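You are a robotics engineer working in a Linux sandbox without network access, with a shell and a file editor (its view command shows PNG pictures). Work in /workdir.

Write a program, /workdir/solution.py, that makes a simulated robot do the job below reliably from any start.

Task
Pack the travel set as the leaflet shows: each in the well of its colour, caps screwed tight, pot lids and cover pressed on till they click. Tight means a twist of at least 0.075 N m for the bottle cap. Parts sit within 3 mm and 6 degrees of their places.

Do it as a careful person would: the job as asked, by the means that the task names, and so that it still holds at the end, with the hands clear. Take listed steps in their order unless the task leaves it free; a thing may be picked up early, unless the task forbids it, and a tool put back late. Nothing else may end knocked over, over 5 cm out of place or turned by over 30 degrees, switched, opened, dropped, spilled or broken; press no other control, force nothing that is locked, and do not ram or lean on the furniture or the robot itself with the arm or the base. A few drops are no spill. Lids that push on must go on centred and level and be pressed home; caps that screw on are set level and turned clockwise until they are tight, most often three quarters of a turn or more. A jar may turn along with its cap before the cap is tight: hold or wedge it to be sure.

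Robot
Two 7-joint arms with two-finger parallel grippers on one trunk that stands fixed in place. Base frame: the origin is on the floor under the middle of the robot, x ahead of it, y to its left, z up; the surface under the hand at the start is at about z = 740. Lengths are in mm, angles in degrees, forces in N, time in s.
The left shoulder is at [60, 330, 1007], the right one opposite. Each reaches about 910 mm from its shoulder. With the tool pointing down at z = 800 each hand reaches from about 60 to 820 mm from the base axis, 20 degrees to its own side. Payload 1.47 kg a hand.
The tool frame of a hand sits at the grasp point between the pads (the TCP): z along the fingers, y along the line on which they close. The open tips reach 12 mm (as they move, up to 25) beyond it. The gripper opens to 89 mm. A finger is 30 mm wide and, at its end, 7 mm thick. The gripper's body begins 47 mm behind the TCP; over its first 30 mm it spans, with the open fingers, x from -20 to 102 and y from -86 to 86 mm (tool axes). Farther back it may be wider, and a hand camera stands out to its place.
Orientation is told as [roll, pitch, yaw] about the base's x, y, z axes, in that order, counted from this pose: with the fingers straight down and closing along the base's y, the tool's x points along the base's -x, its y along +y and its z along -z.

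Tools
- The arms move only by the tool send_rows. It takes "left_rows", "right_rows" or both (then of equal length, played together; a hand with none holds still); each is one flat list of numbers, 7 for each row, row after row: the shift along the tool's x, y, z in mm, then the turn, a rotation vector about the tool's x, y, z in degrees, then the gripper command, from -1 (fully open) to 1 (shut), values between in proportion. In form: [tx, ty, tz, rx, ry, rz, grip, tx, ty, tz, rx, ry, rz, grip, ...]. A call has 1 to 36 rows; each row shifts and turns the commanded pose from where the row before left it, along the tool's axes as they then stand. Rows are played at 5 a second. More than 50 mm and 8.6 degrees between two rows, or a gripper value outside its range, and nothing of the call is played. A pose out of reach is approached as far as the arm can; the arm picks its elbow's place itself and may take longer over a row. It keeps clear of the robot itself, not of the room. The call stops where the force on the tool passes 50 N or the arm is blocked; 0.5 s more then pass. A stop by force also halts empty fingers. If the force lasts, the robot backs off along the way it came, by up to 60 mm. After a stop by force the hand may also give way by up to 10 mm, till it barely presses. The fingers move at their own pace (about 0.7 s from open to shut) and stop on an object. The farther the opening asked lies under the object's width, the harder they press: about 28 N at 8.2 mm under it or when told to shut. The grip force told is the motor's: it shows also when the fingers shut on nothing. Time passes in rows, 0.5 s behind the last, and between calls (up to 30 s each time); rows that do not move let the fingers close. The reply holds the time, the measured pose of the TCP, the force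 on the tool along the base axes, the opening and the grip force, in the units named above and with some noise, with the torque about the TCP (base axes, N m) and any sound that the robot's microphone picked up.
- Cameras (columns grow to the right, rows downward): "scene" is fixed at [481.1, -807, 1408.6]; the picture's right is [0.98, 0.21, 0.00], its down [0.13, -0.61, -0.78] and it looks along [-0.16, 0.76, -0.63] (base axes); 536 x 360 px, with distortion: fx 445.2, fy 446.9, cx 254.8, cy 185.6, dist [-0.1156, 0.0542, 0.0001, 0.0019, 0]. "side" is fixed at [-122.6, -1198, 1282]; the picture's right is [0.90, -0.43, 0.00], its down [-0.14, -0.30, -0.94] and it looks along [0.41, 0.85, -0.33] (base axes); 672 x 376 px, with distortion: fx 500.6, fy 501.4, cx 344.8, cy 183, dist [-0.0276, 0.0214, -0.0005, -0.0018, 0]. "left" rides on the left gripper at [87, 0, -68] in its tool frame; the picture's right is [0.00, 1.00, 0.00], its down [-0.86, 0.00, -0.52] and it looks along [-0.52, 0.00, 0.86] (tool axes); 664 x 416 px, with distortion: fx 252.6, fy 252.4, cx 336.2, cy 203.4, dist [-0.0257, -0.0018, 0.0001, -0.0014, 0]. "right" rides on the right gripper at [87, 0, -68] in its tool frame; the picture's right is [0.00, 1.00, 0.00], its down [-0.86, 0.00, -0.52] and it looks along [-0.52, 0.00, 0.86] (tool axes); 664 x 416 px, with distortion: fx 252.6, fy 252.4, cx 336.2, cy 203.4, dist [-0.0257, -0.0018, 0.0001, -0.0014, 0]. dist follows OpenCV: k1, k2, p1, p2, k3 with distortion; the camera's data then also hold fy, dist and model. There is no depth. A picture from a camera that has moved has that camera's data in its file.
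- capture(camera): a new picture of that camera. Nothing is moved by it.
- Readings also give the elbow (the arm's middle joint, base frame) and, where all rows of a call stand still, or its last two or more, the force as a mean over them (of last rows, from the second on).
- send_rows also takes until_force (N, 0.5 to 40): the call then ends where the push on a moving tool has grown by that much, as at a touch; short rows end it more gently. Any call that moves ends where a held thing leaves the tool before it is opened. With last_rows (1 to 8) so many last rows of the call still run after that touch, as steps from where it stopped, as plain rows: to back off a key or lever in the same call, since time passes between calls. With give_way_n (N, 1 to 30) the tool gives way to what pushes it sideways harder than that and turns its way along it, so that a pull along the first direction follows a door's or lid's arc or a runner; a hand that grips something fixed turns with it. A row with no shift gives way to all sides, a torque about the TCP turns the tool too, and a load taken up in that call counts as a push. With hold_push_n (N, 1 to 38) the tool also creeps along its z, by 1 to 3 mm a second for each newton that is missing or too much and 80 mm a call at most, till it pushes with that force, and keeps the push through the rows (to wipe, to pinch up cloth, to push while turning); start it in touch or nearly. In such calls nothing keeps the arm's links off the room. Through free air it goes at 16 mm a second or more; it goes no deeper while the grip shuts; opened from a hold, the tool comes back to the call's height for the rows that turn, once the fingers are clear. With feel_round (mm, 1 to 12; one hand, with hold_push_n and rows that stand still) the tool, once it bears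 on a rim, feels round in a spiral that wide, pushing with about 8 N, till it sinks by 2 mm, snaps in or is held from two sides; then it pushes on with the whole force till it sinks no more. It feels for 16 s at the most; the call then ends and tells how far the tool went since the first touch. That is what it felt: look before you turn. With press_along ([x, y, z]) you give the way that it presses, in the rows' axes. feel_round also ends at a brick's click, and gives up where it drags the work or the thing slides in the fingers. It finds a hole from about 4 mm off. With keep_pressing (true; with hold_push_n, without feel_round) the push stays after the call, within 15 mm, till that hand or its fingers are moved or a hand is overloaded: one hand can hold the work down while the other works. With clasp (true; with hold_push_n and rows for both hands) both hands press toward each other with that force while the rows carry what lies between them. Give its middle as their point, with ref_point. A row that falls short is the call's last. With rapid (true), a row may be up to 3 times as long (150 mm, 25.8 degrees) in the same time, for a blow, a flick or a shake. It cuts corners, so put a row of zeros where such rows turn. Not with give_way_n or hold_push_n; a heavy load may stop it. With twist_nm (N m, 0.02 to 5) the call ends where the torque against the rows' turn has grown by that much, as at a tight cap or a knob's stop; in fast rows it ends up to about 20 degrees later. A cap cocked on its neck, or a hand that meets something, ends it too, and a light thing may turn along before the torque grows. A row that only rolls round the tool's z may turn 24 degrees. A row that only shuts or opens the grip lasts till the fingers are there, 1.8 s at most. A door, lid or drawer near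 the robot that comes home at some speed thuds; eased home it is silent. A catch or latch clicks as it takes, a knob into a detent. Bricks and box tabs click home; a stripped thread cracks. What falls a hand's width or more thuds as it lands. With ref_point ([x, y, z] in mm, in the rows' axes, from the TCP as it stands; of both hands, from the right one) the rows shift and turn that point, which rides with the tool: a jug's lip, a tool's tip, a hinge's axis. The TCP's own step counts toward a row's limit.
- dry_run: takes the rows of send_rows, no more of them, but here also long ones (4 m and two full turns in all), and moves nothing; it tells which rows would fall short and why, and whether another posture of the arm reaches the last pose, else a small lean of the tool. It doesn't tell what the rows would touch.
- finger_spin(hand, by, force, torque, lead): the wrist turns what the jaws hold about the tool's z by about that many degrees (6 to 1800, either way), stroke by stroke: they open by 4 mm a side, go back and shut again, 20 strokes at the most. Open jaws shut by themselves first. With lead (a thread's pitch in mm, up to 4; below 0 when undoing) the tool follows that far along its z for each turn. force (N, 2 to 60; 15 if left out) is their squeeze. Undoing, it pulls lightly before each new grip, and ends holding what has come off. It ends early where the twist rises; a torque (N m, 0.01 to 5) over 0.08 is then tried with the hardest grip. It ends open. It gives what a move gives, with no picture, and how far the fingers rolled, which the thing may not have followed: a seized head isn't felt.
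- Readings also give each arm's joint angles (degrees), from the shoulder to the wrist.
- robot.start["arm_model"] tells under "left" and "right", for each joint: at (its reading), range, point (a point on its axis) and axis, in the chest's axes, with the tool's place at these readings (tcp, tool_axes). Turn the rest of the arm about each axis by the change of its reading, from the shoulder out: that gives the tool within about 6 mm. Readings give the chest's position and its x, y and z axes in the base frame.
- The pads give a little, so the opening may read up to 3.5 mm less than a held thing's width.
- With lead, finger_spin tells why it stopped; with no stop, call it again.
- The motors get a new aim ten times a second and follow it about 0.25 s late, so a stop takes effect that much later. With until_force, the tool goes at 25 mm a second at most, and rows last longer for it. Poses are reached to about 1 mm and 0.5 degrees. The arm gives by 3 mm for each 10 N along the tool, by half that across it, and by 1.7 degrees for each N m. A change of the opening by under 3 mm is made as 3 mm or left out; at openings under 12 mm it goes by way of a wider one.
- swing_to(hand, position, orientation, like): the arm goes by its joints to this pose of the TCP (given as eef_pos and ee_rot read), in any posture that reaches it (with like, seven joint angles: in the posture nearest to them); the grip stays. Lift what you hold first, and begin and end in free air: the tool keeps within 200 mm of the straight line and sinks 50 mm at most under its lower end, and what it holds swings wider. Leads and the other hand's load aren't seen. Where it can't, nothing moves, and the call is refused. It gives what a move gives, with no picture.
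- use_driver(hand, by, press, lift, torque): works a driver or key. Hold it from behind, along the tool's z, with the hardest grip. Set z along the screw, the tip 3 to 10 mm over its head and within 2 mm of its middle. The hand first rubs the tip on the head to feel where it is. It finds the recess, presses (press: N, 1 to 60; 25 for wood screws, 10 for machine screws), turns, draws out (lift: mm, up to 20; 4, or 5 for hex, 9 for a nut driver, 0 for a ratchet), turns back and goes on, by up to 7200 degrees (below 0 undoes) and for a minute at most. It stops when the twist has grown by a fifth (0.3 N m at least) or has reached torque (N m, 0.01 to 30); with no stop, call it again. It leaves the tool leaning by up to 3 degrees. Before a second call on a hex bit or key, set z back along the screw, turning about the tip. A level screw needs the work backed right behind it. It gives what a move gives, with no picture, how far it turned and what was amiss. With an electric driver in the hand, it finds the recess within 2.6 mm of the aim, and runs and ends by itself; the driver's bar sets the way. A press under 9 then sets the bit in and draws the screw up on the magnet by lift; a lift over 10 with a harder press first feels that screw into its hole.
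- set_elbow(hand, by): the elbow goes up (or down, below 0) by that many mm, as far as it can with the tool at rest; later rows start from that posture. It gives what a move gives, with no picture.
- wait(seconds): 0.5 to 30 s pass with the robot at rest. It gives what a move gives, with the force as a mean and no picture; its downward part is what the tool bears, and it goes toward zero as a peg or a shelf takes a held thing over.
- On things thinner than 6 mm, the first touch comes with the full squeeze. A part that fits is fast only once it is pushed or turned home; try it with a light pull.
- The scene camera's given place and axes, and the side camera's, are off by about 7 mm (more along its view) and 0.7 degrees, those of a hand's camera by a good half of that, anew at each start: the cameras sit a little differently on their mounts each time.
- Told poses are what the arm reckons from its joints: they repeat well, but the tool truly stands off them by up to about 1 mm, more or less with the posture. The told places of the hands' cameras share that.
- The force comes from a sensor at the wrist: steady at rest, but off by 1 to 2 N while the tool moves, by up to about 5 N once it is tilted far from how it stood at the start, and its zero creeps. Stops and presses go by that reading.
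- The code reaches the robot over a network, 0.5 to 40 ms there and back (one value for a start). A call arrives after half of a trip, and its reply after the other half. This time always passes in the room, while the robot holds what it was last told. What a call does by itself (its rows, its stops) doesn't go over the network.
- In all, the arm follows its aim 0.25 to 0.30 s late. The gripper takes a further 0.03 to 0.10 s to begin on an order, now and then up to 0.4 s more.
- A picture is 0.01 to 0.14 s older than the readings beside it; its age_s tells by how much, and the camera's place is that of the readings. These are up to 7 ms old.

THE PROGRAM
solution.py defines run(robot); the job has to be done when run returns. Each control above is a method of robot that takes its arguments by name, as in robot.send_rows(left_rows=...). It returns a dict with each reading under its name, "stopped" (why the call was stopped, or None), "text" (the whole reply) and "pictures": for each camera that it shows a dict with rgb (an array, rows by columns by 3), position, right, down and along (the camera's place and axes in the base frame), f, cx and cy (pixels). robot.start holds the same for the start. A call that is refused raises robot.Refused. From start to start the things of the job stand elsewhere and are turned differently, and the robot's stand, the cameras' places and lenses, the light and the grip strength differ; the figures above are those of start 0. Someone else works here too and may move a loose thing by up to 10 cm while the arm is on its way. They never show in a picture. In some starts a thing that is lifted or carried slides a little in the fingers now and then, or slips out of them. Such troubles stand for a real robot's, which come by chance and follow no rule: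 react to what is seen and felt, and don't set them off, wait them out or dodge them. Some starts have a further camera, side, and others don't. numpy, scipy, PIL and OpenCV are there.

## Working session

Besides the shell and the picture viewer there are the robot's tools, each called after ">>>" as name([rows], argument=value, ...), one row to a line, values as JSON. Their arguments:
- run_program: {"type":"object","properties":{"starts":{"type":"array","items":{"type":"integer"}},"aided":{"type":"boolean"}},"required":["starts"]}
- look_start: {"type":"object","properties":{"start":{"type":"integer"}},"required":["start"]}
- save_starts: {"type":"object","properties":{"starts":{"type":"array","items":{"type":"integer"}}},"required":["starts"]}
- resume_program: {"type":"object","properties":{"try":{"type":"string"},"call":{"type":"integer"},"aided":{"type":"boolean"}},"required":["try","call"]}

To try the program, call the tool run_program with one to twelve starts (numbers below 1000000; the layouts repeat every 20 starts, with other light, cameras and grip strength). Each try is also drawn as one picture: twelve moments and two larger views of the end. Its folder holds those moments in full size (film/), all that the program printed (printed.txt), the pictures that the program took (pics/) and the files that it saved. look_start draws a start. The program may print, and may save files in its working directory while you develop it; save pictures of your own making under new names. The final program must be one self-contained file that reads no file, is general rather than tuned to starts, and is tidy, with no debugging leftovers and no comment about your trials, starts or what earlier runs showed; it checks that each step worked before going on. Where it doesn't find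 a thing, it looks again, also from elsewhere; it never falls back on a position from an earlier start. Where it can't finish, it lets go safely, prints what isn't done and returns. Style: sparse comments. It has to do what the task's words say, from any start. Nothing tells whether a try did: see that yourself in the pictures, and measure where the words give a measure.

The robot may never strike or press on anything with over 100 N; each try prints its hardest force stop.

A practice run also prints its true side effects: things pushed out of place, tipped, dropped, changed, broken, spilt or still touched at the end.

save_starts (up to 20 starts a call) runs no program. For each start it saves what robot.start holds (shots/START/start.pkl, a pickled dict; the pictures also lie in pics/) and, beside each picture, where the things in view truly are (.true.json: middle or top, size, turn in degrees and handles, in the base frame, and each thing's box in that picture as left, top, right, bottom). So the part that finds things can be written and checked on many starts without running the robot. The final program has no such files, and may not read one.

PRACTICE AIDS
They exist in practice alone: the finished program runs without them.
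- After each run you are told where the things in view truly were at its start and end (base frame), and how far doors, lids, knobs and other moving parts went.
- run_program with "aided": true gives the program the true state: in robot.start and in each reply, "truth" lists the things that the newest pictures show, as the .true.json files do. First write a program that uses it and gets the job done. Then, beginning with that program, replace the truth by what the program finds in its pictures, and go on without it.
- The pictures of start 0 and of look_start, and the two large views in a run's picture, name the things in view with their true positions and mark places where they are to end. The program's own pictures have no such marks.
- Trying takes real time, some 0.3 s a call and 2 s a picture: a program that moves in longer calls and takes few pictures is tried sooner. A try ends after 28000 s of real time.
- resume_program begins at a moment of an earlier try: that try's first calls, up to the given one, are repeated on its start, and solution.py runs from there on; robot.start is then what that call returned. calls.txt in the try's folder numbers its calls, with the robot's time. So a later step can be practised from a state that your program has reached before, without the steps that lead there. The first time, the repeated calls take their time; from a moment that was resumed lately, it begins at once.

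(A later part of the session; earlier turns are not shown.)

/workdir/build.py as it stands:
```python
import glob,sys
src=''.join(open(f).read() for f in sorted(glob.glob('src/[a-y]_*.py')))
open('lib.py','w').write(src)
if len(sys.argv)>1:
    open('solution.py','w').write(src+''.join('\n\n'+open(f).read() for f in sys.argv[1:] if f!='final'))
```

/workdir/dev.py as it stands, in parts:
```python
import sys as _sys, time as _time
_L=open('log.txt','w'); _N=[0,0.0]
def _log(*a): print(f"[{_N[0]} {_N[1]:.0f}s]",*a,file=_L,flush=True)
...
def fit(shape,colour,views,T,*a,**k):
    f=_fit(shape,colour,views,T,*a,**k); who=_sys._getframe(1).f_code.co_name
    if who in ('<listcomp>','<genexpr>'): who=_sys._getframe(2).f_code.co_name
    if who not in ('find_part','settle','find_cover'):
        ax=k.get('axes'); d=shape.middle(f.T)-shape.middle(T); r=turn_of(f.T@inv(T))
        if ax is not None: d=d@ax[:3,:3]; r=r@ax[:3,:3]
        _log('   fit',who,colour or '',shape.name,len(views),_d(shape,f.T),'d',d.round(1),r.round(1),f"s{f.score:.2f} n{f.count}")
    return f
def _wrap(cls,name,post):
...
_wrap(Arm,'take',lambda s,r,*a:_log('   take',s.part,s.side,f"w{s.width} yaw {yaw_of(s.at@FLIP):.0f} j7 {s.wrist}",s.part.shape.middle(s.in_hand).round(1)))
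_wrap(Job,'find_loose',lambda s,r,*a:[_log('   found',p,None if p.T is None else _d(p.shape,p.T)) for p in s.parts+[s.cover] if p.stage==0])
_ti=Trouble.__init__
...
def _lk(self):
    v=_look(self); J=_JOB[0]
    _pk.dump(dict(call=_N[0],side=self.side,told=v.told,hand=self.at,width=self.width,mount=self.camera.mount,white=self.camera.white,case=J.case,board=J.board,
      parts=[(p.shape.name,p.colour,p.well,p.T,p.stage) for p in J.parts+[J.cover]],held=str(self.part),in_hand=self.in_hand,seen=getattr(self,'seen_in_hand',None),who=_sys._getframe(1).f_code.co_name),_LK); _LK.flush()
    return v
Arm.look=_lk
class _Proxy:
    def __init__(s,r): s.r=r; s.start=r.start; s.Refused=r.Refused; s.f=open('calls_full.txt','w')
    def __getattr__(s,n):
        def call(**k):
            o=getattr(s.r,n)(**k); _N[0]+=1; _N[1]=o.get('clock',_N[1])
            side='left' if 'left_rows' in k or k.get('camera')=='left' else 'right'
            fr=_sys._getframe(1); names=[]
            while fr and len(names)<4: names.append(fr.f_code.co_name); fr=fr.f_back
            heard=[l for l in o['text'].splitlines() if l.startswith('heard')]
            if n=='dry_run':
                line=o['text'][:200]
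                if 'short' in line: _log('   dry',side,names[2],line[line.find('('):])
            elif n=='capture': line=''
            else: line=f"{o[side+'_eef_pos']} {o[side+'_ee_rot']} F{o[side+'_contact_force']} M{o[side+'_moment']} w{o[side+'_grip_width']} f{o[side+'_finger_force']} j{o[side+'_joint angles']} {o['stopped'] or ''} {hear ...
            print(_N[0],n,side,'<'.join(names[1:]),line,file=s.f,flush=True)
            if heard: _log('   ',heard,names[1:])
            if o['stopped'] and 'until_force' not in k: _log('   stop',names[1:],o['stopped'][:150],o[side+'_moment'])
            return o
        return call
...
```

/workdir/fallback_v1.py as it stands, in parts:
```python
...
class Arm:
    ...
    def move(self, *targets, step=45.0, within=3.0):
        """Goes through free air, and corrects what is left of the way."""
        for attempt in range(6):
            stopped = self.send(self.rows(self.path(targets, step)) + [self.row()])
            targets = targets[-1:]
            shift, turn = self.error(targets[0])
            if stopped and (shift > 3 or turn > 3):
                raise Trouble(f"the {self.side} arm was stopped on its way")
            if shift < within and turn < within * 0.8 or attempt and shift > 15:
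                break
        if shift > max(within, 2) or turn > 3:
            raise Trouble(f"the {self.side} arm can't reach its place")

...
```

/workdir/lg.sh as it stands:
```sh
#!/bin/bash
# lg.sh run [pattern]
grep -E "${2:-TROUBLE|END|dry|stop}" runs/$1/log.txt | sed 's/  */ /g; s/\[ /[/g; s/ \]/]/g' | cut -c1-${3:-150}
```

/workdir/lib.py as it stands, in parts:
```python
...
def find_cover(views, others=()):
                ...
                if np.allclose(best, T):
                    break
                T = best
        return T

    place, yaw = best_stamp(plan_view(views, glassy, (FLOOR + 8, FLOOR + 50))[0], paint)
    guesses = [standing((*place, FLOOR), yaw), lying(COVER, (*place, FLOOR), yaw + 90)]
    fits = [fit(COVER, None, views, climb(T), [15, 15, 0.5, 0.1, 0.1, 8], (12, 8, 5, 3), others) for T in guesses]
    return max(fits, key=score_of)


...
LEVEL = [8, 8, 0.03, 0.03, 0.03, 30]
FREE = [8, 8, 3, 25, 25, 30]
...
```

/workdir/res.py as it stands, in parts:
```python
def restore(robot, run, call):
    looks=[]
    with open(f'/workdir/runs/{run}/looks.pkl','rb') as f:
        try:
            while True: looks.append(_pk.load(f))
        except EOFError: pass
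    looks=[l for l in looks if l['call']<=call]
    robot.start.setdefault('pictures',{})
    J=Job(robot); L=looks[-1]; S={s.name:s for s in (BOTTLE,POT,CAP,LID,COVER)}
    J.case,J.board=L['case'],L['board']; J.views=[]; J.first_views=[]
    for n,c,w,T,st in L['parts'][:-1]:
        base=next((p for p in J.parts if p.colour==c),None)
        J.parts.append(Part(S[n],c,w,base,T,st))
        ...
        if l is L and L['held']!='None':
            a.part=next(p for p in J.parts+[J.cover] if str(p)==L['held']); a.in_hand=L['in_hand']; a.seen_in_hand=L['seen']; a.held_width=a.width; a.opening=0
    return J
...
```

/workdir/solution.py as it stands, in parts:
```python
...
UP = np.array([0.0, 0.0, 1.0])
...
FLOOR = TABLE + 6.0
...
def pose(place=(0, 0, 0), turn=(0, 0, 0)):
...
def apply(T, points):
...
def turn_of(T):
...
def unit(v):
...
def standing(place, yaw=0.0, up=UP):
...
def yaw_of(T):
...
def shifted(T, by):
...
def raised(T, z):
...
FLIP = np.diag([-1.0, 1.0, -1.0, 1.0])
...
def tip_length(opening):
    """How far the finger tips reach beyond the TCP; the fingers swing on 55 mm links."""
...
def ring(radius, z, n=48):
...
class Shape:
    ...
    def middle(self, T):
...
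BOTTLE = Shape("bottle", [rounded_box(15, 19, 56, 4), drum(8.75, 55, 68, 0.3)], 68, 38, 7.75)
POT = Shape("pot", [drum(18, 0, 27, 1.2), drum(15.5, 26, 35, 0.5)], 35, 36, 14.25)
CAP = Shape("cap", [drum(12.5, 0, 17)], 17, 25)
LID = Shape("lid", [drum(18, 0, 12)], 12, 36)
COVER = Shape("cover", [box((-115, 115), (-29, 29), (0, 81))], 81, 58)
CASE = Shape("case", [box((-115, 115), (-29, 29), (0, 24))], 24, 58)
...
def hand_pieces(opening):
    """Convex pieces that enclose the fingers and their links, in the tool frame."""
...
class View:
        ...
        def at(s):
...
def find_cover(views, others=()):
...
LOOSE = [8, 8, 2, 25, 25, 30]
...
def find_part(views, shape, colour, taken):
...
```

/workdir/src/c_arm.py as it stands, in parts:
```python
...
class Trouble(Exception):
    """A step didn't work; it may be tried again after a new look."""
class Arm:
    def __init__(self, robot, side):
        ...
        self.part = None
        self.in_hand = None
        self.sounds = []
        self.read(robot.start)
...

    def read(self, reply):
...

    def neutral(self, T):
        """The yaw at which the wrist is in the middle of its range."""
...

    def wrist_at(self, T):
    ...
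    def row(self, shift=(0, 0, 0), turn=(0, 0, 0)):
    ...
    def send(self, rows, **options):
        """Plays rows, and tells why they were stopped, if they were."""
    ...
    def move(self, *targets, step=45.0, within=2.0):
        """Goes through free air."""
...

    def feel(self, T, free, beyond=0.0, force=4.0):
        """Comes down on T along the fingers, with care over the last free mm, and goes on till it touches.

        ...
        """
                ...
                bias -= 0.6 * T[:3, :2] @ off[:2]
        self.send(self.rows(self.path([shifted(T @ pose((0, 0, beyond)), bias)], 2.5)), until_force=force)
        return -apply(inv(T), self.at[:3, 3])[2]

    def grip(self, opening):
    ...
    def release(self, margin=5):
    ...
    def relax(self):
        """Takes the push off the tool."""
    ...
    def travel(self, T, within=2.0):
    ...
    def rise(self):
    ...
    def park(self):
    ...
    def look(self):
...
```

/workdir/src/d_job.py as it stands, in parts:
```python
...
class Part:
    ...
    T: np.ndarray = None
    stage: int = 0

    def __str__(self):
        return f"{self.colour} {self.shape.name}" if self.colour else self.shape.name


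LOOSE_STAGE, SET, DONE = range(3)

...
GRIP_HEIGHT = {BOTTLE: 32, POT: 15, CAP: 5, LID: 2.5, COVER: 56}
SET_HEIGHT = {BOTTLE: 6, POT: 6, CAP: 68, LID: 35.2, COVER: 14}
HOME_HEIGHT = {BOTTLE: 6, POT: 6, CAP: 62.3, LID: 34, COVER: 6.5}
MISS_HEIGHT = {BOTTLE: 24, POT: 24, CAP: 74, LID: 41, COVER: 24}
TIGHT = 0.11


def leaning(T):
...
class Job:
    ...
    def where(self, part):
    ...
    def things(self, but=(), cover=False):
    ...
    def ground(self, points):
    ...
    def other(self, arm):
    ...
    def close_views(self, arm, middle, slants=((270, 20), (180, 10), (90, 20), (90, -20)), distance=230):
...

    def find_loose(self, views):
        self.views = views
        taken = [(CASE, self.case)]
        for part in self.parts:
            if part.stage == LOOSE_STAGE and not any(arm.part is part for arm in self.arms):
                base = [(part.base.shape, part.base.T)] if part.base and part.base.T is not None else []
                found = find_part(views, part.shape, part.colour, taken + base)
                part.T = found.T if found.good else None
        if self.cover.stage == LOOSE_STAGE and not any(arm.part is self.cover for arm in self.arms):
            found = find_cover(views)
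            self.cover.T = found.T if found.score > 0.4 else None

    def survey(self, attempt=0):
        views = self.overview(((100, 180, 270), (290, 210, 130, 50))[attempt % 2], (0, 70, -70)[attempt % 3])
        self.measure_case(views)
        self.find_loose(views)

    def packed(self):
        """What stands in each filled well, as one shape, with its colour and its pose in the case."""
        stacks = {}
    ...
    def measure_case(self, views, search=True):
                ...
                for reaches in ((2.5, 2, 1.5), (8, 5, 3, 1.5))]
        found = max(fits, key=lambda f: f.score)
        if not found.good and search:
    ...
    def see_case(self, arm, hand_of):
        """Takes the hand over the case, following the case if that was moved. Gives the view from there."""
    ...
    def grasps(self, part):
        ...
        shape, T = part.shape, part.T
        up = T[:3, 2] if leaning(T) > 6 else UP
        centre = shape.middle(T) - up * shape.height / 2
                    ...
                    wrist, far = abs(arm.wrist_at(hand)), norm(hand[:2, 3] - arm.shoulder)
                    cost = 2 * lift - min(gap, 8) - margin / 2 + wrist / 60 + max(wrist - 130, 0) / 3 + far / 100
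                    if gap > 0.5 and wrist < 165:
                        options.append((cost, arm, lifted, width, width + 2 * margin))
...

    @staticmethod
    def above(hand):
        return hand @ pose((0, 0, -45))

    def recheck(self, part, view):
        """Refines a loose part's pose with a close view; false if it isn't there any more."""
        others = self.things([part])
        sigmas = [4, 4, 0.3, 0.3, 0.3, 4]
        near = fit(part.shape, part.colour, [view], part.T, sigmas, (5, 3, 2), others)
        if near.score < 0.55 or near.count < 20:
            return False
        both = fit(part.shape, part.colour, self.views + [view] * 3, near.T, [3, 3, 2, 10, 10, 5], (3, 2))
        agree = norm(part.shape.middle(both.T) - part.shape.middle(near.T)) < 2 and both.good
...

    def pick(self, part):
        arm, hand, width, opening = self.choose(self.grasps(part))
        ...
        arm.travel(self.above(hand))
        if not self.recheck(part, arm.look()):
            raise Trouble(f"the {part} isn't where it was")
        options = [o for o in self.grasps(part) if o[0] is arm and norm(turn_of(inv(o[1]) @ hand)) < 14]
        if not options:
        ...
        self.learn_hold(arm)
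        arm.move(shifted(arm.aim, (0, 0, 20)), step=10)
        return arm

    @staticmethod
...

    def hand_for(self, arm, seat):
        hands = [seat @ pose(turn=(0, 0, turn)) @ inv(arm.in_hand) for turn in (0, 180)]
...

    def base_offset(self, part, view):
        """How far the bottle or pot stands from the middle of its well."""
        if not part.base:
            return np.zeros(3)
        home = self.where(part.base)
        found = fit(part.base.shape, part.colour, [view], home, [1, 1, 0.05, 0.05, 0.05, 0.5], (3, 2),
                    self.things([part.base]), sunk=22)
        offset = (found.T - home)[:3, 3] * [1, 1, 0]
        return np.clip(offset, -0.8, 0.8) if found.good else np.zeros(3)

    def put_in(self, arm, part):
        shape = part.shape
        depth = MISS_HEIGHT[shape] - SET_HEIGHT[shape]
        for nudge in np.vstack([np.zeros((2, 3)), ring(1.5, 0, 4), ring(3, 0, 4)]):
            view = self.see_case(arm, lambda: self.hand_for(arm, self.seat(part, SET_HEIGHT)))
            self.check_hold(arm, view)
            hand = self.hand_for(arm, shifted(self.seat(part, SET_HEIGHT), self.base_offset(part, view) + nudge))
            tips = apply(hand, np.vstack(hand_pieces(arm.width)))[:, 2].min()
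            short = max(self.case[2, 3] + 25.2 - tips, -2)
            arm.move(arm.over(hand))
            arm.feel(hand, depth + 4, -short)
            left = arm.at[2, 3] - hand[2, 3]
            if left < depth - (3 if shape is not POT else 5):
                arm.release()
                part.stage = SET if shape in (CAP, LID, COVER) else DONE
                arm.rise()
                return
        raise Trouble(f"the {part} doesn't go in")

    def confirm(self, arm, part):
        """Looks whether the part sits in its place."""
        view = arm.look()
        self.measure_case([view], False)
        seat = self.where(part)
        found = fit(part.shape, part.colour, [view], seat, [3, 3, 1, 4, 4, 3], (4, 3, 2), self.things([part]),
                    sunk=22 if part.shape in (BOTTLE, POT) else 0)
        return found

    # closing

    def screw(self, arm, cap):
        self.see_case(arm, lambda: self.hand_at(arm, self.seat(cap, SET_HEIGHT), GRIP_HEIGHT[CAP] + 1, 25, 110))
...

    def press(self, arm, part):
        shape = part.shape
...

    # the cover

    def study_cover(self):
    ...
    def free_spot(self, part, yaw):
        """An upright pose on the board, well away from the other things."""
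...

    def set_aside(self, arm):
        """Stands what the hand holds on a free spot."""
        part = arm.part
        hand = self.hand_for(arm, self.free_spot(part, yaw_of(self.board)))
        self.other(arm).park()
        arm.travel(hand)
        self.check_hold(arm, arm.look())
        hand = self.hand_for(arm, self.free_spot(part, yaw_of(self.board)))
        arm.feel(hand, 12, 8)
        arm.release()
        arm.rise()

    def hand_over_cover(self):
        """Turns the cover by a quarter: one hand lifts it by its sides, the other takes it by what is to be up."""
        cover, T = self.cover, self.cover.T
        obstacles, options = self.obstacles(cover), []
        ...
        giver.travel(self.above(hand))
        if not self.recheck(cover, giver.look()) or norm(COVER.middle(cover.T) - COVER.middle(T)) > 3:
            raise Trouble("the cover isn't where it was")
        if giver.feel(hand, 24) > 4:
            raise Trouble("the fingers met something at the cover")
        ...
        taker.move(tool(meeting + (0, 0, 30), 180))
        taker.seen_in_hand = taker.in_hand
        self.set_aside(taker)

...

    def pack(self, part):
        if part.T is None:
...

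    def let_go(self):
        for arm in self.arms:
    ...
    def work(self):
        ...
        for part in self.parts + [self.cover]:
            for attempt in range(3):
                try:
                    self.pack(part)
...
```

```bash
cd /workdir && python - <<'E'
p='src/c_arm.py'; s=open(p).read()
s=s.replace("""        self.in_hand = None
        self.sounds""","""        self.in_hand = self.seen_in_hand = self.held_width = None
        self.sounds""")
s=s.replace("def feel(self, T, free, beyond=0.0, force=4.0):","def feel(self, T, free, beyond=0.0, step=2.5):")
s=s.replace("bias)], 2.5)), until_force=force)","bias)], step)), until_force=3.5)")
open(p,'w').write(s)

p='src/d_job.py'; s=open(p).read()
def between(a,b,new):
    global s
    i=s.index(a); j=s.index(b,i); s=s[:i]+new+s[j:]
s=s.replace('LOOSE_STAGE','LOOSE').replace('key=lambda f: f.score','key=score_of')
s=s.replace('''    stage: int = 0
''','''    stage: int = 0
    arm: Arm = None
''')
between('    def find_loose(','    def survey(','''    def find_loose(self, views):
        for part in self.parts:
            if part.stage == LOOSE:
                taken = [(p.shape, self.where(p)) for p in (part.base,) if p and p.T is not None] + [(CASE, self.case)]
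                found = find_part(views, part.shape, part.colour, taken, self.board)
                if not found.good and (not part.base or part.base.stage == DONE):
                    found = self.find_at_seat(views, part)
                part.T = found.T if found.good else None
        if self.cover.stage == LOOSE:
            found = find_cover(views)
            self.cover.T = found.T if found.score > 0.4 else None

    def find_at_seat(self, views, part):
        """Looks for a part that may be stuck askew on its way in."""
        seats = (self.seat(part, heights) for heights in (SET_HEIGHT, MISS_HEIGHT))
        return max((fit(part.shape, part.colour, views, T, FREE, (5, 4, 3, 2), self.things([part])) for T in seats),
                   key=score_of)

''')
s=s.replace("""cost = 2 * lift - min(gap, 8) - margin / 2 + wrist / 60 + max(wrist - 130, 0) / 3 + far / 100
""","""cost = (2 * lift - min(gap, 8) - margin / 2 + wrist / 60 + max(wrist - 130, 0) / 3
                            + far / 100 + max(250 - far, 0) / 3)
""")
s=s.replace("up = T[:3, 2] if leaning(T) > 6 else UP","up = T[:3, 2]")
between('    def recheck(','    def pick(','''    def recheck(self, part, view):
        """Refines a loose part's place with a close view."""
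        found = fit(part.shape, part.colour, [view], part.T, LEVEL, (5, 3, 2, 1.5), self.things([part]))
        if found.score < 0.55 or found.count < 20 or norm((found.T - part.T)[:3, 3]) > 4:
            raise Trouble(f"the {part} isn't where it was")
        part.T = found.T

''')
s=s.replace('''        if not self.recheck(part, arm.look()):
            raise Trouble(f"the {part} isn't where it was")
''','''        self.recheck(part, arm.look())
''')
s=s.replace('''        if not self.recheck(cover, giver.look()) or norm(COVER.middle(cover.T) - COVER.middle(T)) > 3:
            raise Trouble("the cover isn't where it was")
''','''        self.recheck(cover, giver.look())
''')
s=s.replace('''        arm.move(shifted(arm.aim, (0, 0, 20)), step=10)
        return arm
''','''        part.arm = arm
        arm.move(shifted(arm.aim, (0, 0, 20)), step=10)
''')
between('''    @staticmethod
    def learn_hold''','    def hand_for(','''    def learn_hold(self, arm):
        """Measures where the part is between the fingers while it still rests, and notes how it appears there."""
        part, view = arm.part, arm.look()
        found = fit(part.shape, part.colour, [view], arm.at @ arm.in_hand, [3, 0.1, 0.03, 0.03, 0.03, 0.03],
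                    (4, 2, 1), axes=arm.at)
        if found.good:
            arm.in_hand = inv(arm.at) @ found.T
        arm.seen_in_hand = self.in_fingers(arm, view)

    @staticmethod
    def in_fingers(arm, view):
        """Fits the held part across the line of sight; along that line one view tells too little."""
        part, T = arm.part, arm.at @ arm.in_hand
        ray = unit(part.shape.middle(T) - view.eye)
        axes = np.stack([np.cross(arm.at[:3, 1], ray), arm.at[:3, 1], ray], 1)
        tilt = 0.03 if part.shape in (CAP, LID) else 3
        found = fit(part.shape, part.colour, [view], T, [5, 0.1, 0.03, 0.03, tilt, 0.03], (4, 2, 1), axes=axes)
        found.T = inv(arm.at) @ found.T
        return found

    def check_hold(self, arm, view):
        before, now = arm.seen_in_hand, self.in_fingers(arm, view)
        corners = np.vstack(arm.part.shape.pieces)
        slid = norm(apply(now.T, corners) - apply(before.T, corners), axis=1).max()
        if slid > SLIDE[arm.part.shape] or now.score < before.score - 0.45:
            raise Trouble(f"the {arm.part} slid in the fingers")

''')
s=s.replace("TIGHT = 0.11\n","SLIDE = {BOTTLE: 3, POT: 2, CAP: 1.2, LID: 1.2, COVER: 3}\nTIGHT = 0.11\n")
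between('    def base_offset(','    # closing','''    def base_offset(self, part, view):
        """How far the bottle or pot stands from the middle of its well."""
        if not part.base:
            return np.zeros(3)
        home = self.where(part.base)
        found = fit(part.base.shape, part.colour, [view], home, [3, 3, 0.03, 0.03, 0.03, 2], (3, 2, 1.5),
                    self.things([part.base]), sunk=22)
        return (found.T - home)[:3, 3] * [1, 1, 0] * found.good

    def put_in(self, part):
        arm, shape = part.arm, part.shape
        depth = MISS_HEIGHT[shape] - SET_HEIGHT[shape]
        for nudge in np.vstack([np.zeros((2, 3)), ring(1.3, 0, 4)[[0, 2, 1, 3]], ring(2.5, 0, 2)]):
            view = self.see_case(arm, lambda: self.hand_for(arm, self.seat(part, SET_HEIGHT)))
            self.check_hold(arm, view)
            seat = shifted(self.seat(part, SET_HEIGHT) @ pose(nudge), self.base_offset(part, view))
            hand = self.hand_for(arm, seat)
            tips = apply(hand, np.vstack(hand_pieces(arm.width)))[:, 2].min()
            short = max(self.case[2, 3] + 25.2 - tips, -2)
            arm.sounds.clear()
            arm.feel(hand, depth + 3, -short, 1.2)
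            if arm.at[2, 3] - hand[2, 3] < max(short + 3, 2.2):
                arm.release()
                part.stage = DONE if shape in (BOTTLE, POT) else SET
                arm.rise()
                return
        raise Trouble(f"the {part} doesn't go in")

    def sits(self, part, views):
        """Whether the views show the part where its stage says that it is."""
        seat = self.where(part)
        found = fit(part.shape, part.colour, views, seat, [3, 3, 0.03, 0.03, 0.03, 3], (4, 3, 2), self.things([part]),
                    sunk=22 if part.shape in (BOTTLE, POT) else 0)
        return found.score > 0.55 and found.count > 12 and norm((found.T - seat)[:3, 3]) < 2.5

    def confirm(self, part):
        views = [part.arm.look()]
        if self.measure_case(views, False) and self.sits(part, views):
            return
        views = self.close_views(part.arm, part.shape.middle(self.where(part)), distance=180)
        if not (self.measure_case(views) and self.sits(part, views)):
            part.stage = LOOSE
            raise Trouble(f"the {part} isn't in its place")

''')
between('    def screw(','''    @staticmethod
    def hand_at''','''    def screw(self, cap):
        arm, turned = cap.arm, 0.0
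        view = self.see_case(arm, lambda: self.hand_at(arm, self.seat(cap, SET_HEIGHT), GRIP_HEIGHT[CAP] + 1, 25, 110))
        seat = shifted(self.seat(cap, SET_HEIGHT), self.base_offset(cap, view))
        for stroke in range(8):
            hand = self.hand_at(arm, seat, GRIP_HEIGHT[CAP] + 1 - min(turned / 120, 5.7), 25, 110)
            arm.opening = 35
            if stroke:
                arm.move(hand)
            elif arm.feel(hand, 15) > 2.5:
                raise Trouble(f"the fingers met something at the {cap}")
            zero = arm.moment[2]
            arm.grip(0)
            if abs(arm.width - 24) > 3.5:
                cap.stage = LOOSE
                raise Trouble(f"the fingers missed the {cap}")
            tight = self.twist(arm, (zero + arm.moment[2]) / 2)
            turned += 110 - arm.wrist_at(arm.at)
            arm.relax()
            arm.grip(35)
            if tight:
                arm.rise()
                cap.stage = DONE
                return
        raise Trouble(f"the {cap} doesn't get tight")

    @staticmethod
    def twist(arm, zero):
        """One stroke of the wrist, pushing down so that the case stays; true once the cap is tight."""
        arm.send([arm.row()] * 2, hold_push_n=8)
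        slack = 3
        while (room := arm.wrist_at(arm.at) + 110) > (10 if slack > 2 else -30) and -arm.sign * arm.wrist < 160:
            if slack > 2:
                if not arm.send([arm.row(turn=(0, 0, 10))] * int(room / 10), hold_push_n=8, twist_nm=0.04):
                    break
                slack = 0
            turn = 1.5 if arm.moment[2] - zero > 0.06 else 4
            arm.send([arm.row(turn=(0, 0, turn))] + [arm.row()] * 3, hold_push_n=12)
            twists = [arm.moment[2] - zero]
            while len(twists) < 3 and np.mean(twists) > TIGHT:
                arm.send([arm.row()] * 2, hold_push_n=12)
                twists.append(arm.moment[2] - zero)
            if np.mean(twists) > TIGHT:
                return True
            slack = slack + 1 if twists[0] < 0.035 else 0
        return False

''')
between('    def press(','    # the cover','''    def press(self, part):
        arm, shape = part.arm, part.shape
        arm.opening = 12 if shape is LID else 30
        top = self.seat(part, HOME_HEIGHT) @ pose((0, 0, shape.height + tip_length(arm.opening)))
        hand = min((top @ pose(turn=(0, 0, turn)) @ FLIP for turn in (0, 180)), key=lambda T: abs(arm.wrist_at(T)))
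        self.other(arm).park()
        arm.travel(shifted(hand, (0, 0, 30)))
        high = arm.feel(hand, MISS_HEIGHT[shape] - HOME_HEIGHT[shape] + 3, 3, 1.5)
        if high > SET_HEIGHT[shape] - HOME_HEIGHT[shape] + 2.5:
            part.stage = LOOSE
            raise Trouble(f"the {part} sits askew")
        zero = arm.force[2]
        for _ in range(30):
            if arm.clicked() and arm.at[2, 3] - hand[2, 3] < 2 or arm.force[2] - zero > 34:
                break
            back = inv(arm.at) @ raised(hand, arm.at[2, 3])
            arm.send([arm.row(back[:3, 3] * 0.7 + [0, 0, 2], turn_of(back) * 0.5), arm.row(), arm.row()])
        arm.relax()
        arm.rise()
        if not arm.clicked():
            raise Trouble(f"the {part} doesn't click")
        part.stage = DONE

''')
s=s.replace("        self.views = views\n","")
between('    def set_aside(','    def hand_over_cover','''    def set_aside(self, arm):
        """Stands what the hand holds on a free spot, and finds it there."""
        part = arm.part
        hand = self.hand_for(arm, self.free_spot(part, yaw_of(self.board)))
        self.other(arm).park()
        arm.travel(hand)
        arm.feel(hand, 30, 10, 1.5)
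        arm.release()
        arm.rise()
        part.T = standing((*part.T[:2, 3], FLOOR), yaw_of(part.T))
        found = fit(part.shape, part.colour, [arm.look()], part.T, LEVEL, (12, 8, 5, 3, 2), self.things([part]))
        if found.good:
            part.T = found.T

''')
s=s.replace("        taker.seen_in_hand = taker.in_hand\n","")
between('    def pack(','    def let_go','''    def lies_flat(self, part):
        return leaning(part.T) < 1 and abs(part.T[2, 3] - self.ground(part.T[:3, 3])) < 1

    def pack(self, part):
        if part.stage == LOOSE:
            if part.T is None:
                raise Trouble(f"the {part} wasn't found")
            if part is self.cover:
                self.study_cover()
                if leaning(part.T) > 45:
                    self.hand_over_cover()
                    self.study_cover()
            if part.shape in (CAP, LID) and not self.lies_flat(part):
                self.pick(part)
                self.set_aside(part.arm)
            self.pick(part)
            self.put_in(part)
            self.confirm(part)
        if part.stage == SET:
            (self.screw if part.shape is CAP else self.press)(part)
            self.confirm(part)

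''')
s=s.replace("for attempt in range(3):\n                try:","for attempt in range(6):\n                try:")
open(p,'w').write(s)

p='src/c_arm.py'; s=open(p).read()
s=s.replace('''    def neutral(self''','''    def clicked(self):
        return any("snap" in sound or "click" in sound for sound in self.sounds)

    def neutral(self''')
open(p,'w').write(s)

p='dev.py'; s=open(p).read()
s=s.replace("seen=getattr(self,'seen_in_hand',None),","truth=_TR.get('now'),")
s=s.replace("class _Proxy:",'''_TR={'last':{}}
def _truth(o,n):
    tr=o.get('truth')
    if not tr or not _JOB: return
    tr=tr['things'] if isinstance(tr,dict) else tr
    _TR['now']=tr
    for a in _JOB[0].arms:
        if a.part and n=='capture' and a.side in o['pictures']:
            c=a.part.shape.middle(a.at@a.in_hand); ts=[t for t in tr if t['name'].endswith(a.part.shape.name)]
            if ts:
                t=min(ts,key=lambda t:norm(c-t['centre'])); _log('   TRUE held',a.part,'off',((t['centre']-c)@a.at[:3,:3]).round(1),'tilt',t['tilt'],'est',round(leaning(a.at@a.in_hand)))
    if n=='capture':
        for t in tr:
            if 'centre' not in t or t['name'].split()[-1] not in ('cap','lid','pot','bottle','cover','case'): continue
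            seen=_TR['last'].setdefault(t['name'],[])
            if _N[0]>50 and t['centre'][2]<800 and all(norm(np.subtract(t['centre'],c))>6 for c in seen) and not any(a.part and norm(a.part.shape.middle(a.at@a.in_hand)-t['centre'])<8 for a in _JOB[0].arms) and (abs(apply(inv(_JOB[0].case),t['centre'])[1])>8 or 'case' in t['name']):
                _log('   TRUE new',t['name'],t['centre'],'tilt',t['tilt'])
            seen.append(t['centre'])
class _Proxy:''')
s=s.replace("            if heard: _log","            _truth(o,n)\n            if heard: _log")
s=s.replace("""_wrap(Job,'find_loose'""","""def _ch(s,r,arm,view):
    f=_sys._getframe(2).f_code.co_name
    if f=='check_hold':
        b=arm.seen_in_hand; c=np.vstack(arm.part.shape.pieces); _log('   HOLD',arm.part,f"slid {norm(apply(r.T,c)-apply(b.T,c),axis=1).max():.1f} s{b.score:.2f}>{r.score:.2f}")
_inf=Job.in_fingers
def _i2(arm,view):
    r=_inf(arm,view); (lambda:None)(); _c=lambda:0
    if _sys._getframe(1).f_code.co_name=='check_hold':
        b=arm.seen_in_hand; c=np.vstack(arm.part.shape.pieces); _log('   HOLD',arm.part,f"slid {norm(apply(r.T,c)-apply(b.T,c),axis=1).max():.1f} s{b.score:.2f}>{r.score:.2f}")
    return r
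Job.in_fingers=staticmethod(_i2)
_wrap(Job,'find_loose'""")
i=s.index("def _ch("); j=s.index("_inf=Job"); s=s[:i]+s[j:]
s=s.replace("('find_part','settle','find_cover')","('find_part','settle','find_cover','in_fingers')")
s=s.replace("import sys as _sys","np.set_printoptions(suppress=True)\nimport sys as _sys")
open(p,'w').write(s)
E
sed -i "s/a.seen_in_hand=L\['seen'\]; /a.seen_in_hand=Fit(a.in_hand,.9,50); a.part.arm=a; /" res.py
python build.py dev.py && python -m pyflakes solution.py 2>/dev/null | head; python -c "import ast;ast.parse(open('solution.py').read())"; python --version
```

```text
Python 3.13.15
```

>>> run_program(starts=[2,5,17,1], aided=true)

```text
start 2: the program ran to its end; ended at 727 s after 529 calls; force stops 0; side effects: none; picture: runs/019_start2/film.png
truly, at the start (base frame, mm): travel case middle [403.0, 35.0, 758.0], turned -90.0 degrees; travel bottle middle [279.0, -18.0, 780.0], turned -57.0 degrees; cream pot middle [234.0, 233.0, 757.0], turned 177.0 degrees; travel bottle middle [323.0, 95.0, 780.0], turned -90.0 degrees; cream pot middle [421.0, -199.0, 757.0], turned -25.0 degrees; travel bottle middle [323.0, 35.0, 780.0], turned -90.0 degrees; bottle cap middle [263.0, -157.0, 748.0], turned -79.0 degrees; pot lid middle [234.0, 82.0, 752.0], turned 159.0 degrees; bottle cap middle [260.0, -85.0, 754.0], turned -90.0 degrees; pot lid middle [459.0, 270.0, 746.0], turned 178.0 degrees; bottle cap middle [285.0, 247.0, 748.0], turned -67.0 degrees; case cover middle [497.0, 80.0, 775.0], turned 84.0 degrees; black work board middle [378.0, 35.0, 743.0], turned -90.0 degrees; travel leaflet middle [696.0, 13.0, 873.0], turned -88.0 degrees
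truly, at the end (base frame, mm): travel case middle [405.0, 35.0, 758.0], turned -88.0 degrees; travel bottle middle [403.0, 121.0, 786.0], turned -89.0 degrees; cream pot middle [234.0, 233.0, 757.0], turned 177.0 degrees; travel bottle middle [406.0, 35.0, 786.0], turned -90.0 degrees; cream pot middle [421.0, -199.0, 757.0], turned -25.0 degrees; travel bottle middle [409.0, -50.0, 786.0], turned -90.0 degrees; bottle cap middle [403.0, 121.0, 817.0], turned -31.0 degrees; pot lid middle [235.0, 83.0, 752.0], turned 159.0 degrees; bottle cap middle [406.0, 35.0, 817.0], turned -57.0 degrees; pot lid middle [459.0, 270.0, 746.0], turned 178.0 degrees; bottle cap middle [409.0, -50.0, 817.0], turned -137.0 degrees; case cover middle [498.0, 81.0, 775.0], turned 84.0 degrees; yellow t-shirt middle [332.0, -452.0, 763.0], its own corners (two of the hem, then the upper outer ends) [[243.0, -472.0, 742.0], [313.0, -531.0, 755.0], [387.0, -540.0, 751.0], [297.0, -351.0, 741.0]], the middle of its top edge [439.0, -485.0, 754.0], 24% lying open; folded white t-shirt middle [568.0, -464.0, 770.0], turned -89.0 degrees; folded teal t-shirt middle [574.0, -458.0, 750.0], turned -91.0 degrees
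the green cap isn't in its place
no hand can get at it
the green cap wasn't found
no hand can get at it
the green cap wasn't found
no hand can get at it
Not done: gave up on the green cap

start 5: the program ran to its end; ended at 1391 s after 1033 calls; force stops 0; side effects: none; picture: runs/019_start5/film.png
truly, at the start (base frame, mm): travel case middle [453.0, -115.0, 758.0], turned -90.0 degrees; travel bottle middle [358.0, -330.0, 774.0], turned 98.0 degrees; cream pot middle [342.0, 96.0, 757.0], turned -135.0 degrees; travel bottle middle [377.0, -179.0, 780.0], turned -139.0 degrees; cream pot middle [477.0, -367.0, 757.0], turned 154.0 degrees; travel bottle middle [373.0, -115.0, 780.0], turned -90.0 degrees; bottle cap middle [369.0, 19.0, 754.0], turned -35.0 degrees; pot lid middle [301.0, -155.0, 752.0], turned 151.0 degrees; bottle cap middle [284.0, -245.0, 754.0], turned -117.0 degrees; pot lid middle [310.0, -55.0, 752.0], turned -90.0 degrees; bottle cap middle [381.0, -43.0, 754.0], turned -61.0 degrees; case cover middle [565.0, -161.0, 775.0], turned -83.0 degrees; black work board middle [428.0, -115.0, 743.0], turned -90.0 degrees; travel leaflet middle [749.0, -176.0, 873.0], turned -86.0 degrees; yellow t-shirt middle [382.0, -602.0, 763.0], its own corners (two of the hem, then the upper outer ends) [[293.0, -622.0, 742.0], [363.0, -681.0, 755.0], [437.0, -690.0, 751.0], [347.0, -501.0, 741.0]], the middle of its top edge [489.0, -635.0, 754.0], 24% lying open; folded white t-shirt middle [618.0, -614.0, 770.0], turned -89.0 degrees
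truly, at the end (base frame, mm): travel case middle [454.0, -123.0, 758.0], turned -90.0 degrees; travel bottle middle [454.0, -37.0, 786.0], turned 90.0 degrees; cream pot middle [455.0, -80.0, 769.0], turned 172.0 degrees; travel bottle middle [454.0, -123.0, 786.0], turned -90.0 degrees; cream pot middle [454.0, -166.0, 769.0], turned -115.0 degrees; travel bottle middle [453.0, -209.0, 786.0], turned -90.0 degrees; bottle cap middle [454.0, -37.0, 817.0], turned 4.0 degrees; pot lid middle [455.0, -80.0, 786.0], turned -154.0 degrees; bottle cap middle [454.0, -123.0, 817.0], turned -41.0 degrees; pot lid middle [454.0, -166.0, 786.0], turned -35.0 degrees; bottle cap middle [453.0, -209.0, 817.0], turned -120.0 degrees; case cover middle [349.0, -115.0, 786.0], turned -90.0 degrees; yellow t-shirt middle [382.0, -602.0, 763.0], its own corners (two of the hem, then the upper outer ends) [[293.0, -622.0, 742.0], [363.0, -681.0, 755.0], [437.0, -690.0, 751.0], [347.0, -501.0, 741.0]], the middle of its top edge [489.0, -635.0, 754.0], 24% lying open; folded white t-shirt middle [618.0, -614.0, 770.0], turned -89.0 degrees; folded teal t-shirt middle [624.0, -609.0, 750.0], turned -91.0 degrees
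the purple lid doesn't go in
the right arm was stopped on its way
the right arm was stopped on its way
the right arm was stopped on its way
the right arm was stopped on its way
the right arm was stopped on its way
the right arm was stopped on its way
Not done: gave up on the cover

start 17: the program ran to its end; ended at 1429 s after 1047 calls; force stops 0; side effects: none; picture: runs/019_start17/film.png
truly, at the start (base frame, mm): travel case middle [403.0, -115.0, 758.0], turned -90.0 degrees; travel bottle middle [274.0, -347.0, 774.0], turned 146.0 degrees; cream pot middle [366.0, 50.0, 761.0], turned 124.0 degrees; travel bottle middle [323.0, -55.0, 780.0], turned -90.0 degrees; cream pot middle [355.0, -326.0, 757.0], turned -138.0 degrees; travel bottle middle [323.0, -115.0, 780.0], turned -90.0 degrees; bottle cap middle [450.0, 42.0, 753.0], turned -175.0 degrees; pot lid middle [260.0, -115.0, 752.0], turned -90.0 degrees; bottle cap middle [248.0, -193.0, 754.0], turned -113.0 degrees; pot lid middle [274.0, 82.0, 746.0], turned -65.0 degrees; bottle cap middle [228.0, -54.0, 753.0], turned -110.0 degrees; case cover middle [490.0, -115.0, 786.0], turned -90.0 degrees; black work board middle [378.0, -115.0, 743.0], turned -90.0 degrees; travel leaflet middle [707.0, -59.0, 873.0], turned -109.0 degrees
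truly, at the end (base frame, mm): travel case middle [408.0, -116.0, 758.0], turned -92.0 degrees; travel bottle middle [410.0, -30.0, 786.0], turned 86.0 degrees; cream pot middle [409.0, -74.0, 769.0], turned 69.0 degrees; travel bottle middle [408.0, -116.0, 786.0], turned -94.0 degrees; cream pot middle [406.0, -160.0, 769.0], turned -49.0 degrees; travel bottle middle [406.0, -202.0, 786.0], turned -94.0 degrees; bottle cap middle [410.0, -30.0, 817.0], turned -141.0 degrees; pot lid middle [409.0, -74.0, 786.0], turned -56.0 degrees; bottle cap middle [408.0, -116.0, 817.0], turned -141.0 degrees; pot lid middle [406.0, -160.0, 786.0], turned -62.0 degrees; bottle cap middle [406.0, -202.0, 817.0], turned -6.0 degrees; case cover middle [408.0, -116.0, 793.0], turned -91.0 degrees; yellow t-shirt middle [332.0, -602.0, 763.0], its own corners (two of the hem, then the upper outer ends) [[243.0, -622.0, 742.0], [313.0, -681.0, 755.0], [388.0, -690.0, 751.0], [297.0, -501.0, 741.0]], the middle of its top edge [439.0, -635.0, 754.0], 24% lying open; folded white t-shirt middle [568.0, -614.0, 770.0], turned -89.0 degrees; folded teal t-shirt middle [575.0, -608.0, 750.0], turned -91.0 degrees
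the pink bottle slid in the fingers
the purple lid doesn't go in
the cover isn't in its place
the cover couldn't be measured
the cover wasn't found
the cover couldn't be measured
the cover couldn't be measured
the cover couldn't be measured
Not done: gave up on the cover

start 1: the program ran to its end; ended at 292 s after 199 calls; force stops 0; side effects: none; picture: runs/019_start1/film.png
truly, at the start (base frame, mm): travel case middle [403.0, -65.0, 758.0], turned -90.0 degrees; travel bottle middle [298.0, -187.0, 780.0], turned -151.0 degrees; cream pot middle [420.0, 95.0, 761.0], turned -34.0 degrees; travel bottle middle [323.0, -5.0, 780.0], turned -90.0 degrees; cream pot middle [302.0, -262.0, 757.0], turned -62.0 degrees; travel bottle middle [417.0, -277.0, 774.0], turned -121.0 degrees; bottle cap middle [256.0, -42.0, 754.0], turned -105.0 degrees; pot lid middle [333.0, 96.0, 750.0], turned -23.0 degrees; bottle cap middle [265.0, -128.0, 754.0], turned 126.0 degrees; pot lid middle [258.0, 113.0, 746.0], turned 10.0 degrees; bottle cap middle [240.0, -283.0, 748.0], turned -25.0 degrees; case cover middle [490.0, -65.0, 786.0], turned -90.0 degrees; black work board middle [378.0, -65.0, 743.0], turned -90.0 degrees; travel leaflet middle [685.0, -98.0, 873.0], turned -82.0 degrees
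truly, at the end (base frame, mm): travel case middle [402.0, -62.0, 758.0], turned -91.0 degrees; travel bottle middle [404.0, 23.0, 786.0], turned -94.0 degrees; cream pot middle [420.0, 96.0, 761.0], turned -34.0 degrees; travel bottle middle [402.0, -62.0, 786.0], turned -92.0 degrees; cream pot middle [302.0, -262.0, 757.0], turned -62.0 degrees; travel bottle middle [401.0, -148.0, 786.0], turned -91.0 degrees; bottle cap middle [404.0, 23.0, 817.0], turned -63.0 degrees; pot lid middle [333.0, 96.0, 750.0], turned -23.0 degrees; bottle cap middle [265.0, -127.0, 754.0], turned 126.0 degrees; pot lid middle [258.0, 113.0, 746.0], turned 10.0 degrees; bottle cap middle [240.0, -283.0, 748.0], turned -25.0 degrees; case cover middle [490.0, -64.0, 786.0], turned -90.0 degrees; yellow t-shirt middle [332.0, -552.0, 763.0], its own corners (two of the hem, then the upper outer ends) [[243.0, -572.0, 742.0], [313.0, -631.0, 755.0], [388.0, -640.0, 751.0], [297.0, -451.0, 741.0]], the middle of its top edge [439.0, -585.0, 754.0], 24% lying open; folded white t-shirt middle [568.0, -564.0, 770.0], turned -89.0 degrees; folded teal t-shirt middle [574.0, -558.0, 750.0], turned -91.0 degrees
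the pink cap isn't in its place
Not done: the left arm can't reach its place
```

```bash
cd /workdir && for r in 019_start1 019_start2 019_start5 019_start17; do echo == $r; ./lg.sh $r "TROUBLE|TRUE new|feel put_in|fit sits.*s0\.[0-6]" 120 | sed 's/feel put_in //; s/ off .*//; s/ \[[^]]*\] left/ L/' | tr '\n' ';' | sed 's/ [0-9]*s\]/]/g' | cut -c1-1500; echo; ./lg.sh $r "HOLD|TRUE held" | awk '/HOLD/{printf "%s %s/%s %s; ", $5,$7,$8,t} /TRUE/{t=$8 $9 $10 "t" $12}' | cut -c1-1400; echo; done
```

```text
== 019_start1
[64] right L -0.0;[85] right L -0.3;[106] right L 0.1;[127] right L 0.1;[178] fit sits pink cap 1 [403.4 24.1 816.8] y-91.0 t0.0 d [-0.2 0.5 -0.] [-0. -0. 0.] s0.47 n28;[190] fit sits pink cap 4 [403.5 23.7 816.8] y-91.1 t0.0 d [-0.1 0. -0.] [0. 0. -0.] s0.46 n66;[190] TROUBLE the pink cap isn't in its place;[197] TROUBLE the left arm can't reach its place;

bottle 0.4/s0.90>0.75 [1.1-0.1-0.7]t0; bottle 0.4/s0.93>0.75 [0.80.20.1]t0; bottle 0.3/s0.96>0.95 [0.4-0.20.1]t0; cap 0.2/s0.95>0.68 [-0.6-0.4-0.6]t0; 

== 019_start2
[64] right L -0.0;[86] left L 0.0;[107] left L 0.5;[130] right L 0.2;[201] right L 0.2;[271] left L 6.0;[278] left L 3.6;[285] left L 0.4;[288] fit sits green cap 1 [406.7 -47.6 822.5] y-87.9 t0.0 d [-0.3 0.2 -0.] [-0. 0. 0.1] s0.56 n36;[353] fit sits green cap 1 [409.6 -49.9 816.8] y-87.9 t0.0 d [0.1 -0.3 0.] [-0. -0. -0.1] s0.48 n29;[365] fit sits green cap 4 [408.8 -49.1 816.8] y-87.8 t0.0 d [-0.5 0.4 0.] [0. 0. 0.] s0.44 n65;[365] TROUBLE the green cap isn't in its place;[389] TROUBLE no hand can get at it;[419] TROUBLE the green cap wasn't found;[443] TROUBLE no hand can get at it;[473] TROUBLE the green cap wasn't found;[497] TROUBLE no hand can get at it;[527] TROUBLE gave up on the green cap;

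bottle 0.6/s0.94>0.94 [-0.-0.3-0.2]t0; bottle 0.8/s0.53>0.76 [1.2-0.20.3]t0; bottle 0.2/s0.77>0.68 [1.20.0.3]t0; cap 0.8/s1.00>0.92 [-0.1-0.2-0.1]t0; cap 0.0/s0.92>0.92 [-0.50.50.1]t1; cap 0.5/s0.90>0.65 [-0.3-0.50.5]t0; cap 0.3/s0.90>0.72 [-0.9-0.40.5]t0; cap 0.2/s0.90>0.55 [-0.70.4-0.2]t1; 

== 019_start5
[62] right L -0.0;[83] right L 0.3;[104] right L 0.0;[125] right L 0.2;[197] right L 3.8;[204] right L 4.2;[211] right L 4.9;[218] right L 0.2;[289] right L 0.3;[359] left L 18.1;[366] left L 4.5;[388] right L 4.6;[409] right L 3.6;[416] right L -0.0;[454] right L 3.7;[461] right L 4.1;[468] right L 4.4;[475] right L 3.8;[482] right L 5.2;[489] right L 4.2;[496] right L 5.6;[503] right L 4.7;[503] TROUBLE the purple lid doesn't go in;[515] TRUE new pot lid [359.0, -115.0, 752.0] tilt 0;[554] right L 3.1;[561] right L -0.1;[626] TRUE new case cover [349.0, -116.0, 786.0] tilt 180;[653] TROUBLE the right arm was stopped on its way;[670] TRUE new case cover [350.0, -104.0, 786.0] tilt 180;[717] TROUBLE the right arm was stopped on its way;[787] TROUBLE the right arm was stopped on its way;[851] TROUBLE the right arm was stopped on its way;[922] TROUBLE the right arm was stopped on its way;[987] TROUBLE the right arm was stopped on its way;[1031] TROUBLE gave up on the cover;

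bottle 0.2/s0.91>0.95 [0.9-0.20.5]t0; bottle 0.3/s0.91>0.78 [0.90.50.7]t0; bottle 0.4/s0.83>0.95 [0.70.6-0.1]t0; cap 0.2/s0.95>0.54 [0.3-0.10.4]t0; cap 0.3/s0.92>0.90 [-0.20.20.2]t0; cap 0.2/s0.92>0.82 [-0.3-0.3-0.3]t0; cap 0.3/s0.92>0.82 [-0.0.3-0.1]t0; cap 0.1/s0.92>0.77 [-0.7-0.4-0.]t0; cap 0.4/s0.90>0.92 [0.10.3-0.3]t0; pot 1.7/s0.99>0.71 [0.7-0.32.]t0; pot 1.8/s0.99>0.71 [1.20.22.2]t0; pot 1.2/s0.89>0.69 [0.10.10.3]t0; lid 0.4/s0.94>1.00 [0.30.1-0.3]t0; lid 0.4/s0.94>1.00 [0.1-0.-0.2]t1; lid 0.3/s0.90>0.97 [0.4-0.80.3]t0; lid 0.3/s0.90>0.95 [-0.-0.40.2]t0; lid 0.2/s0.90>0.95 [0.20.3-0.1]t0; lid 0.1/s0.90>0.98 [-0.1-0.5-0.2]t0; lid 0.1/s0.90>0.98 [-0.5-0.70.2]t0; lid 0.4/s0.90>0.97 [-0.3-0.4-0.2]t0; lid 0.1/s0.90>0.95 [-0.30.20.5]t0; lid 0.4/s0.90>0.95 [-0.1-0.40.2]t0; lid 0.1/s0.95>0.98 [0.2-0.30.]t0; lid 0.1/s0.95>0.98 [0.2-0.1-0.1]t0; slid s0.91>0.71/ 0.1-0.2]tilttest; slid s0.74>0.91/ 0.1-0.9]tilttest; slid s0.79>0.80/ -0.6-0.9]tilttest; slid s0.74>0.86/ -0.6-0.8]tilttest; slid s0.81>0.46/ -0.65.3]tilttest; slid s0.88>0.83/ 0.3-0.7]tilttest; 

== 019_start17
[60] TROUBLE the pink bottle slid in the fingers;[72] TRUE new travel bottle [311.0, -234.0, 780.0] tilt 0;[112] right L 0.1;[133] right L -0.0;[154] right L -0.3;[178] TRUE new bottle cap [310.0, -54.0, 754.0] tilt 0;[198] right L 4.2;[205] right L 4.4;[212] right L 4.4;[219] right L 4.7;[226] right L 4.9;[233] right L 0.2;[306] left L 0.3;[357] fit sits blue cap 1 [406.2 -115.5 816.8] y-90.8 t0.0 d [-0.1 -0.2 -0.] [-0. -0. 0.3] s0.55 n32;[378] TRUE new bottle cap [321.0, -65.0, 754.0] tilt 0;[396] right L 4.4;[403] right L 4.5;[410] right L 6.0;[417] right L 4.6;[424] right L 6.1;[431] right L 0.1;[481] fit sits green cap 1 [406.5 -199.7 816.8] y-91.6 t0.0 d [0.3 0.6 -0.] [0. -0. 0.] s0.55 n34;[493] fit sits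 green cap 4 [405.6 -199.8 816.8] y-91.7 t0.0 d [-0.4 0.5 -0.] [0. 0. -0.1] s0.55 n64;[512] left L 5.0;[515] fit sits yellow pot 1 [410.6 -72.4 769.5] y-91.8 t0.0 d [0.9 0.4 0.] [0. 0. 0.] s0.67 n30;[534] right L 4.8;[555] right L 3.4;[562] right L 4.3;[569] right L 5.2;[576] right L 4.1;[583] right L 5.5;[590] right L 0.3;[629] left L 3.6;[636] left L 4.3;[643] left L 4.1;[650] left L 4.1;[657] left L 5.4;[664] left L 3.4;[671] left L 4.8;[678] left L 5.8;[678] TROUBLE the purple lid doesn't go in;[690] TRUE new pot lid [310.0, -113.0, 752.0] tilt 0;[729] right L 4.0;[736] right L 3.9;[743] right L 4.7;[750] right L 3.8;[757] right L 5.4;[764] right L 0.1;[813] right L -2.6;[816] TRUE new case cover [408.0, -116.0, 793.0] tilt 0;[816] fit sits cover 1 [406.2 -115.8 800.

bottle 0.4/s0.96>0.49 [0.1-0.50.5]t0; bottle 0.1/s0.91>0.95 [-0.20.4-0.4]t0; bottle 0.3/s0.88>0.70 [0.6-0.20.1]t0; bottle 0.3/s0.77>0.93 [-0.7-0.2-0.4]t0; cap 0.4/s0.90>0.54 [-1.1-0.60.1]t0; cap 0.2/s0.90>0.51 [-1.2-0.20.1]t0; cap 0.1/s0.90>0.54 [-0.6-0.3-0.5]t0; cap 0.0/s0.90>0.61 [-1.-0.2-0.4]t0; cap 0.5/s0.90>0.49 [-0.50.3-0.4]t0; cap 0.1/s0.90>0.67 [-0.7-0.2-0.3]t0; cap 0.2/s0.94>0.83 [-0.40.7-0.1]t0; cap 0.7/s0.78>0.70 [-1.0.1-0.3]t0; cap 0.2/s0.78>0.71 [-1.2-0.2-0.4]t0; cap 0.1/s0.78>0.76 [-0.70.3-0.3]t0; cap 0.1/s0.78>0.75 [-1.-0.0.2]t1; cap 0.5/s0.78>0.78 [-1.6-0.5-0.2]t0; cap 0.3/s0.78>0.73 [-1.30.3-0.]t0; pot 0.5/s0.98>0.68 [-1.0.4-0.4]t1; pot 0.3/s0.64>0.62 [-0.3-0.40.2]t1; lid 0.0/s0.94>0.92 [-0.5-0.40.5]t0; lid 0.1/s0.94>0.95 [-1.1-0.-0.1]t0; lid 0.3/s0.94>0.89 [-1.5-0.4-0.3]t0; lid 0.2/s0.94>0.91 [-1.1-0.50.2]t0; lid 0.1/s0.94>0.92 [-0.7-0.40.1]t0; lid 0.1/s0.94>0.91 [-0.80.10.5]t0; lid 0.3/s0.98>0.90 [-1.20.4-0.6]t0; lid 0.5/s0.98>0.85 [-1.50.40.]t0; lid 0.2/s0.98>0.76 [-1.80.1-0.4]t0; lid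 0.2/s0.98>0.90 [-1.30.5-0.5]t0; lid 0.4/s0.98>0.86 [-1.7-0.1-0.3]t0; lid 0.1/s0.98>0.92 [-1.80.20.2]t0; lid 0.3/s0.98>0.86 [-1.30.10.4]t0; lid 0.1/s0.98>0.86 [-0.9-0.0.2]t2; lid 0.4/s0.79>0.86 [-1.3-0.40.3]t0; lid 0.0/s0.79>0.95 [-0.80.4-0.5]t0; lid 0.1/s0.79>0.88 [-1.20.10.3]t0; lid 0.5/s0.79>0.81 [-0.9-0.10.1]t1; lid 0.2/s0.79>0.83 [-1.5-0.10.4]t1; lid 0.1/s0.79>0.78 [-0.90.2
```

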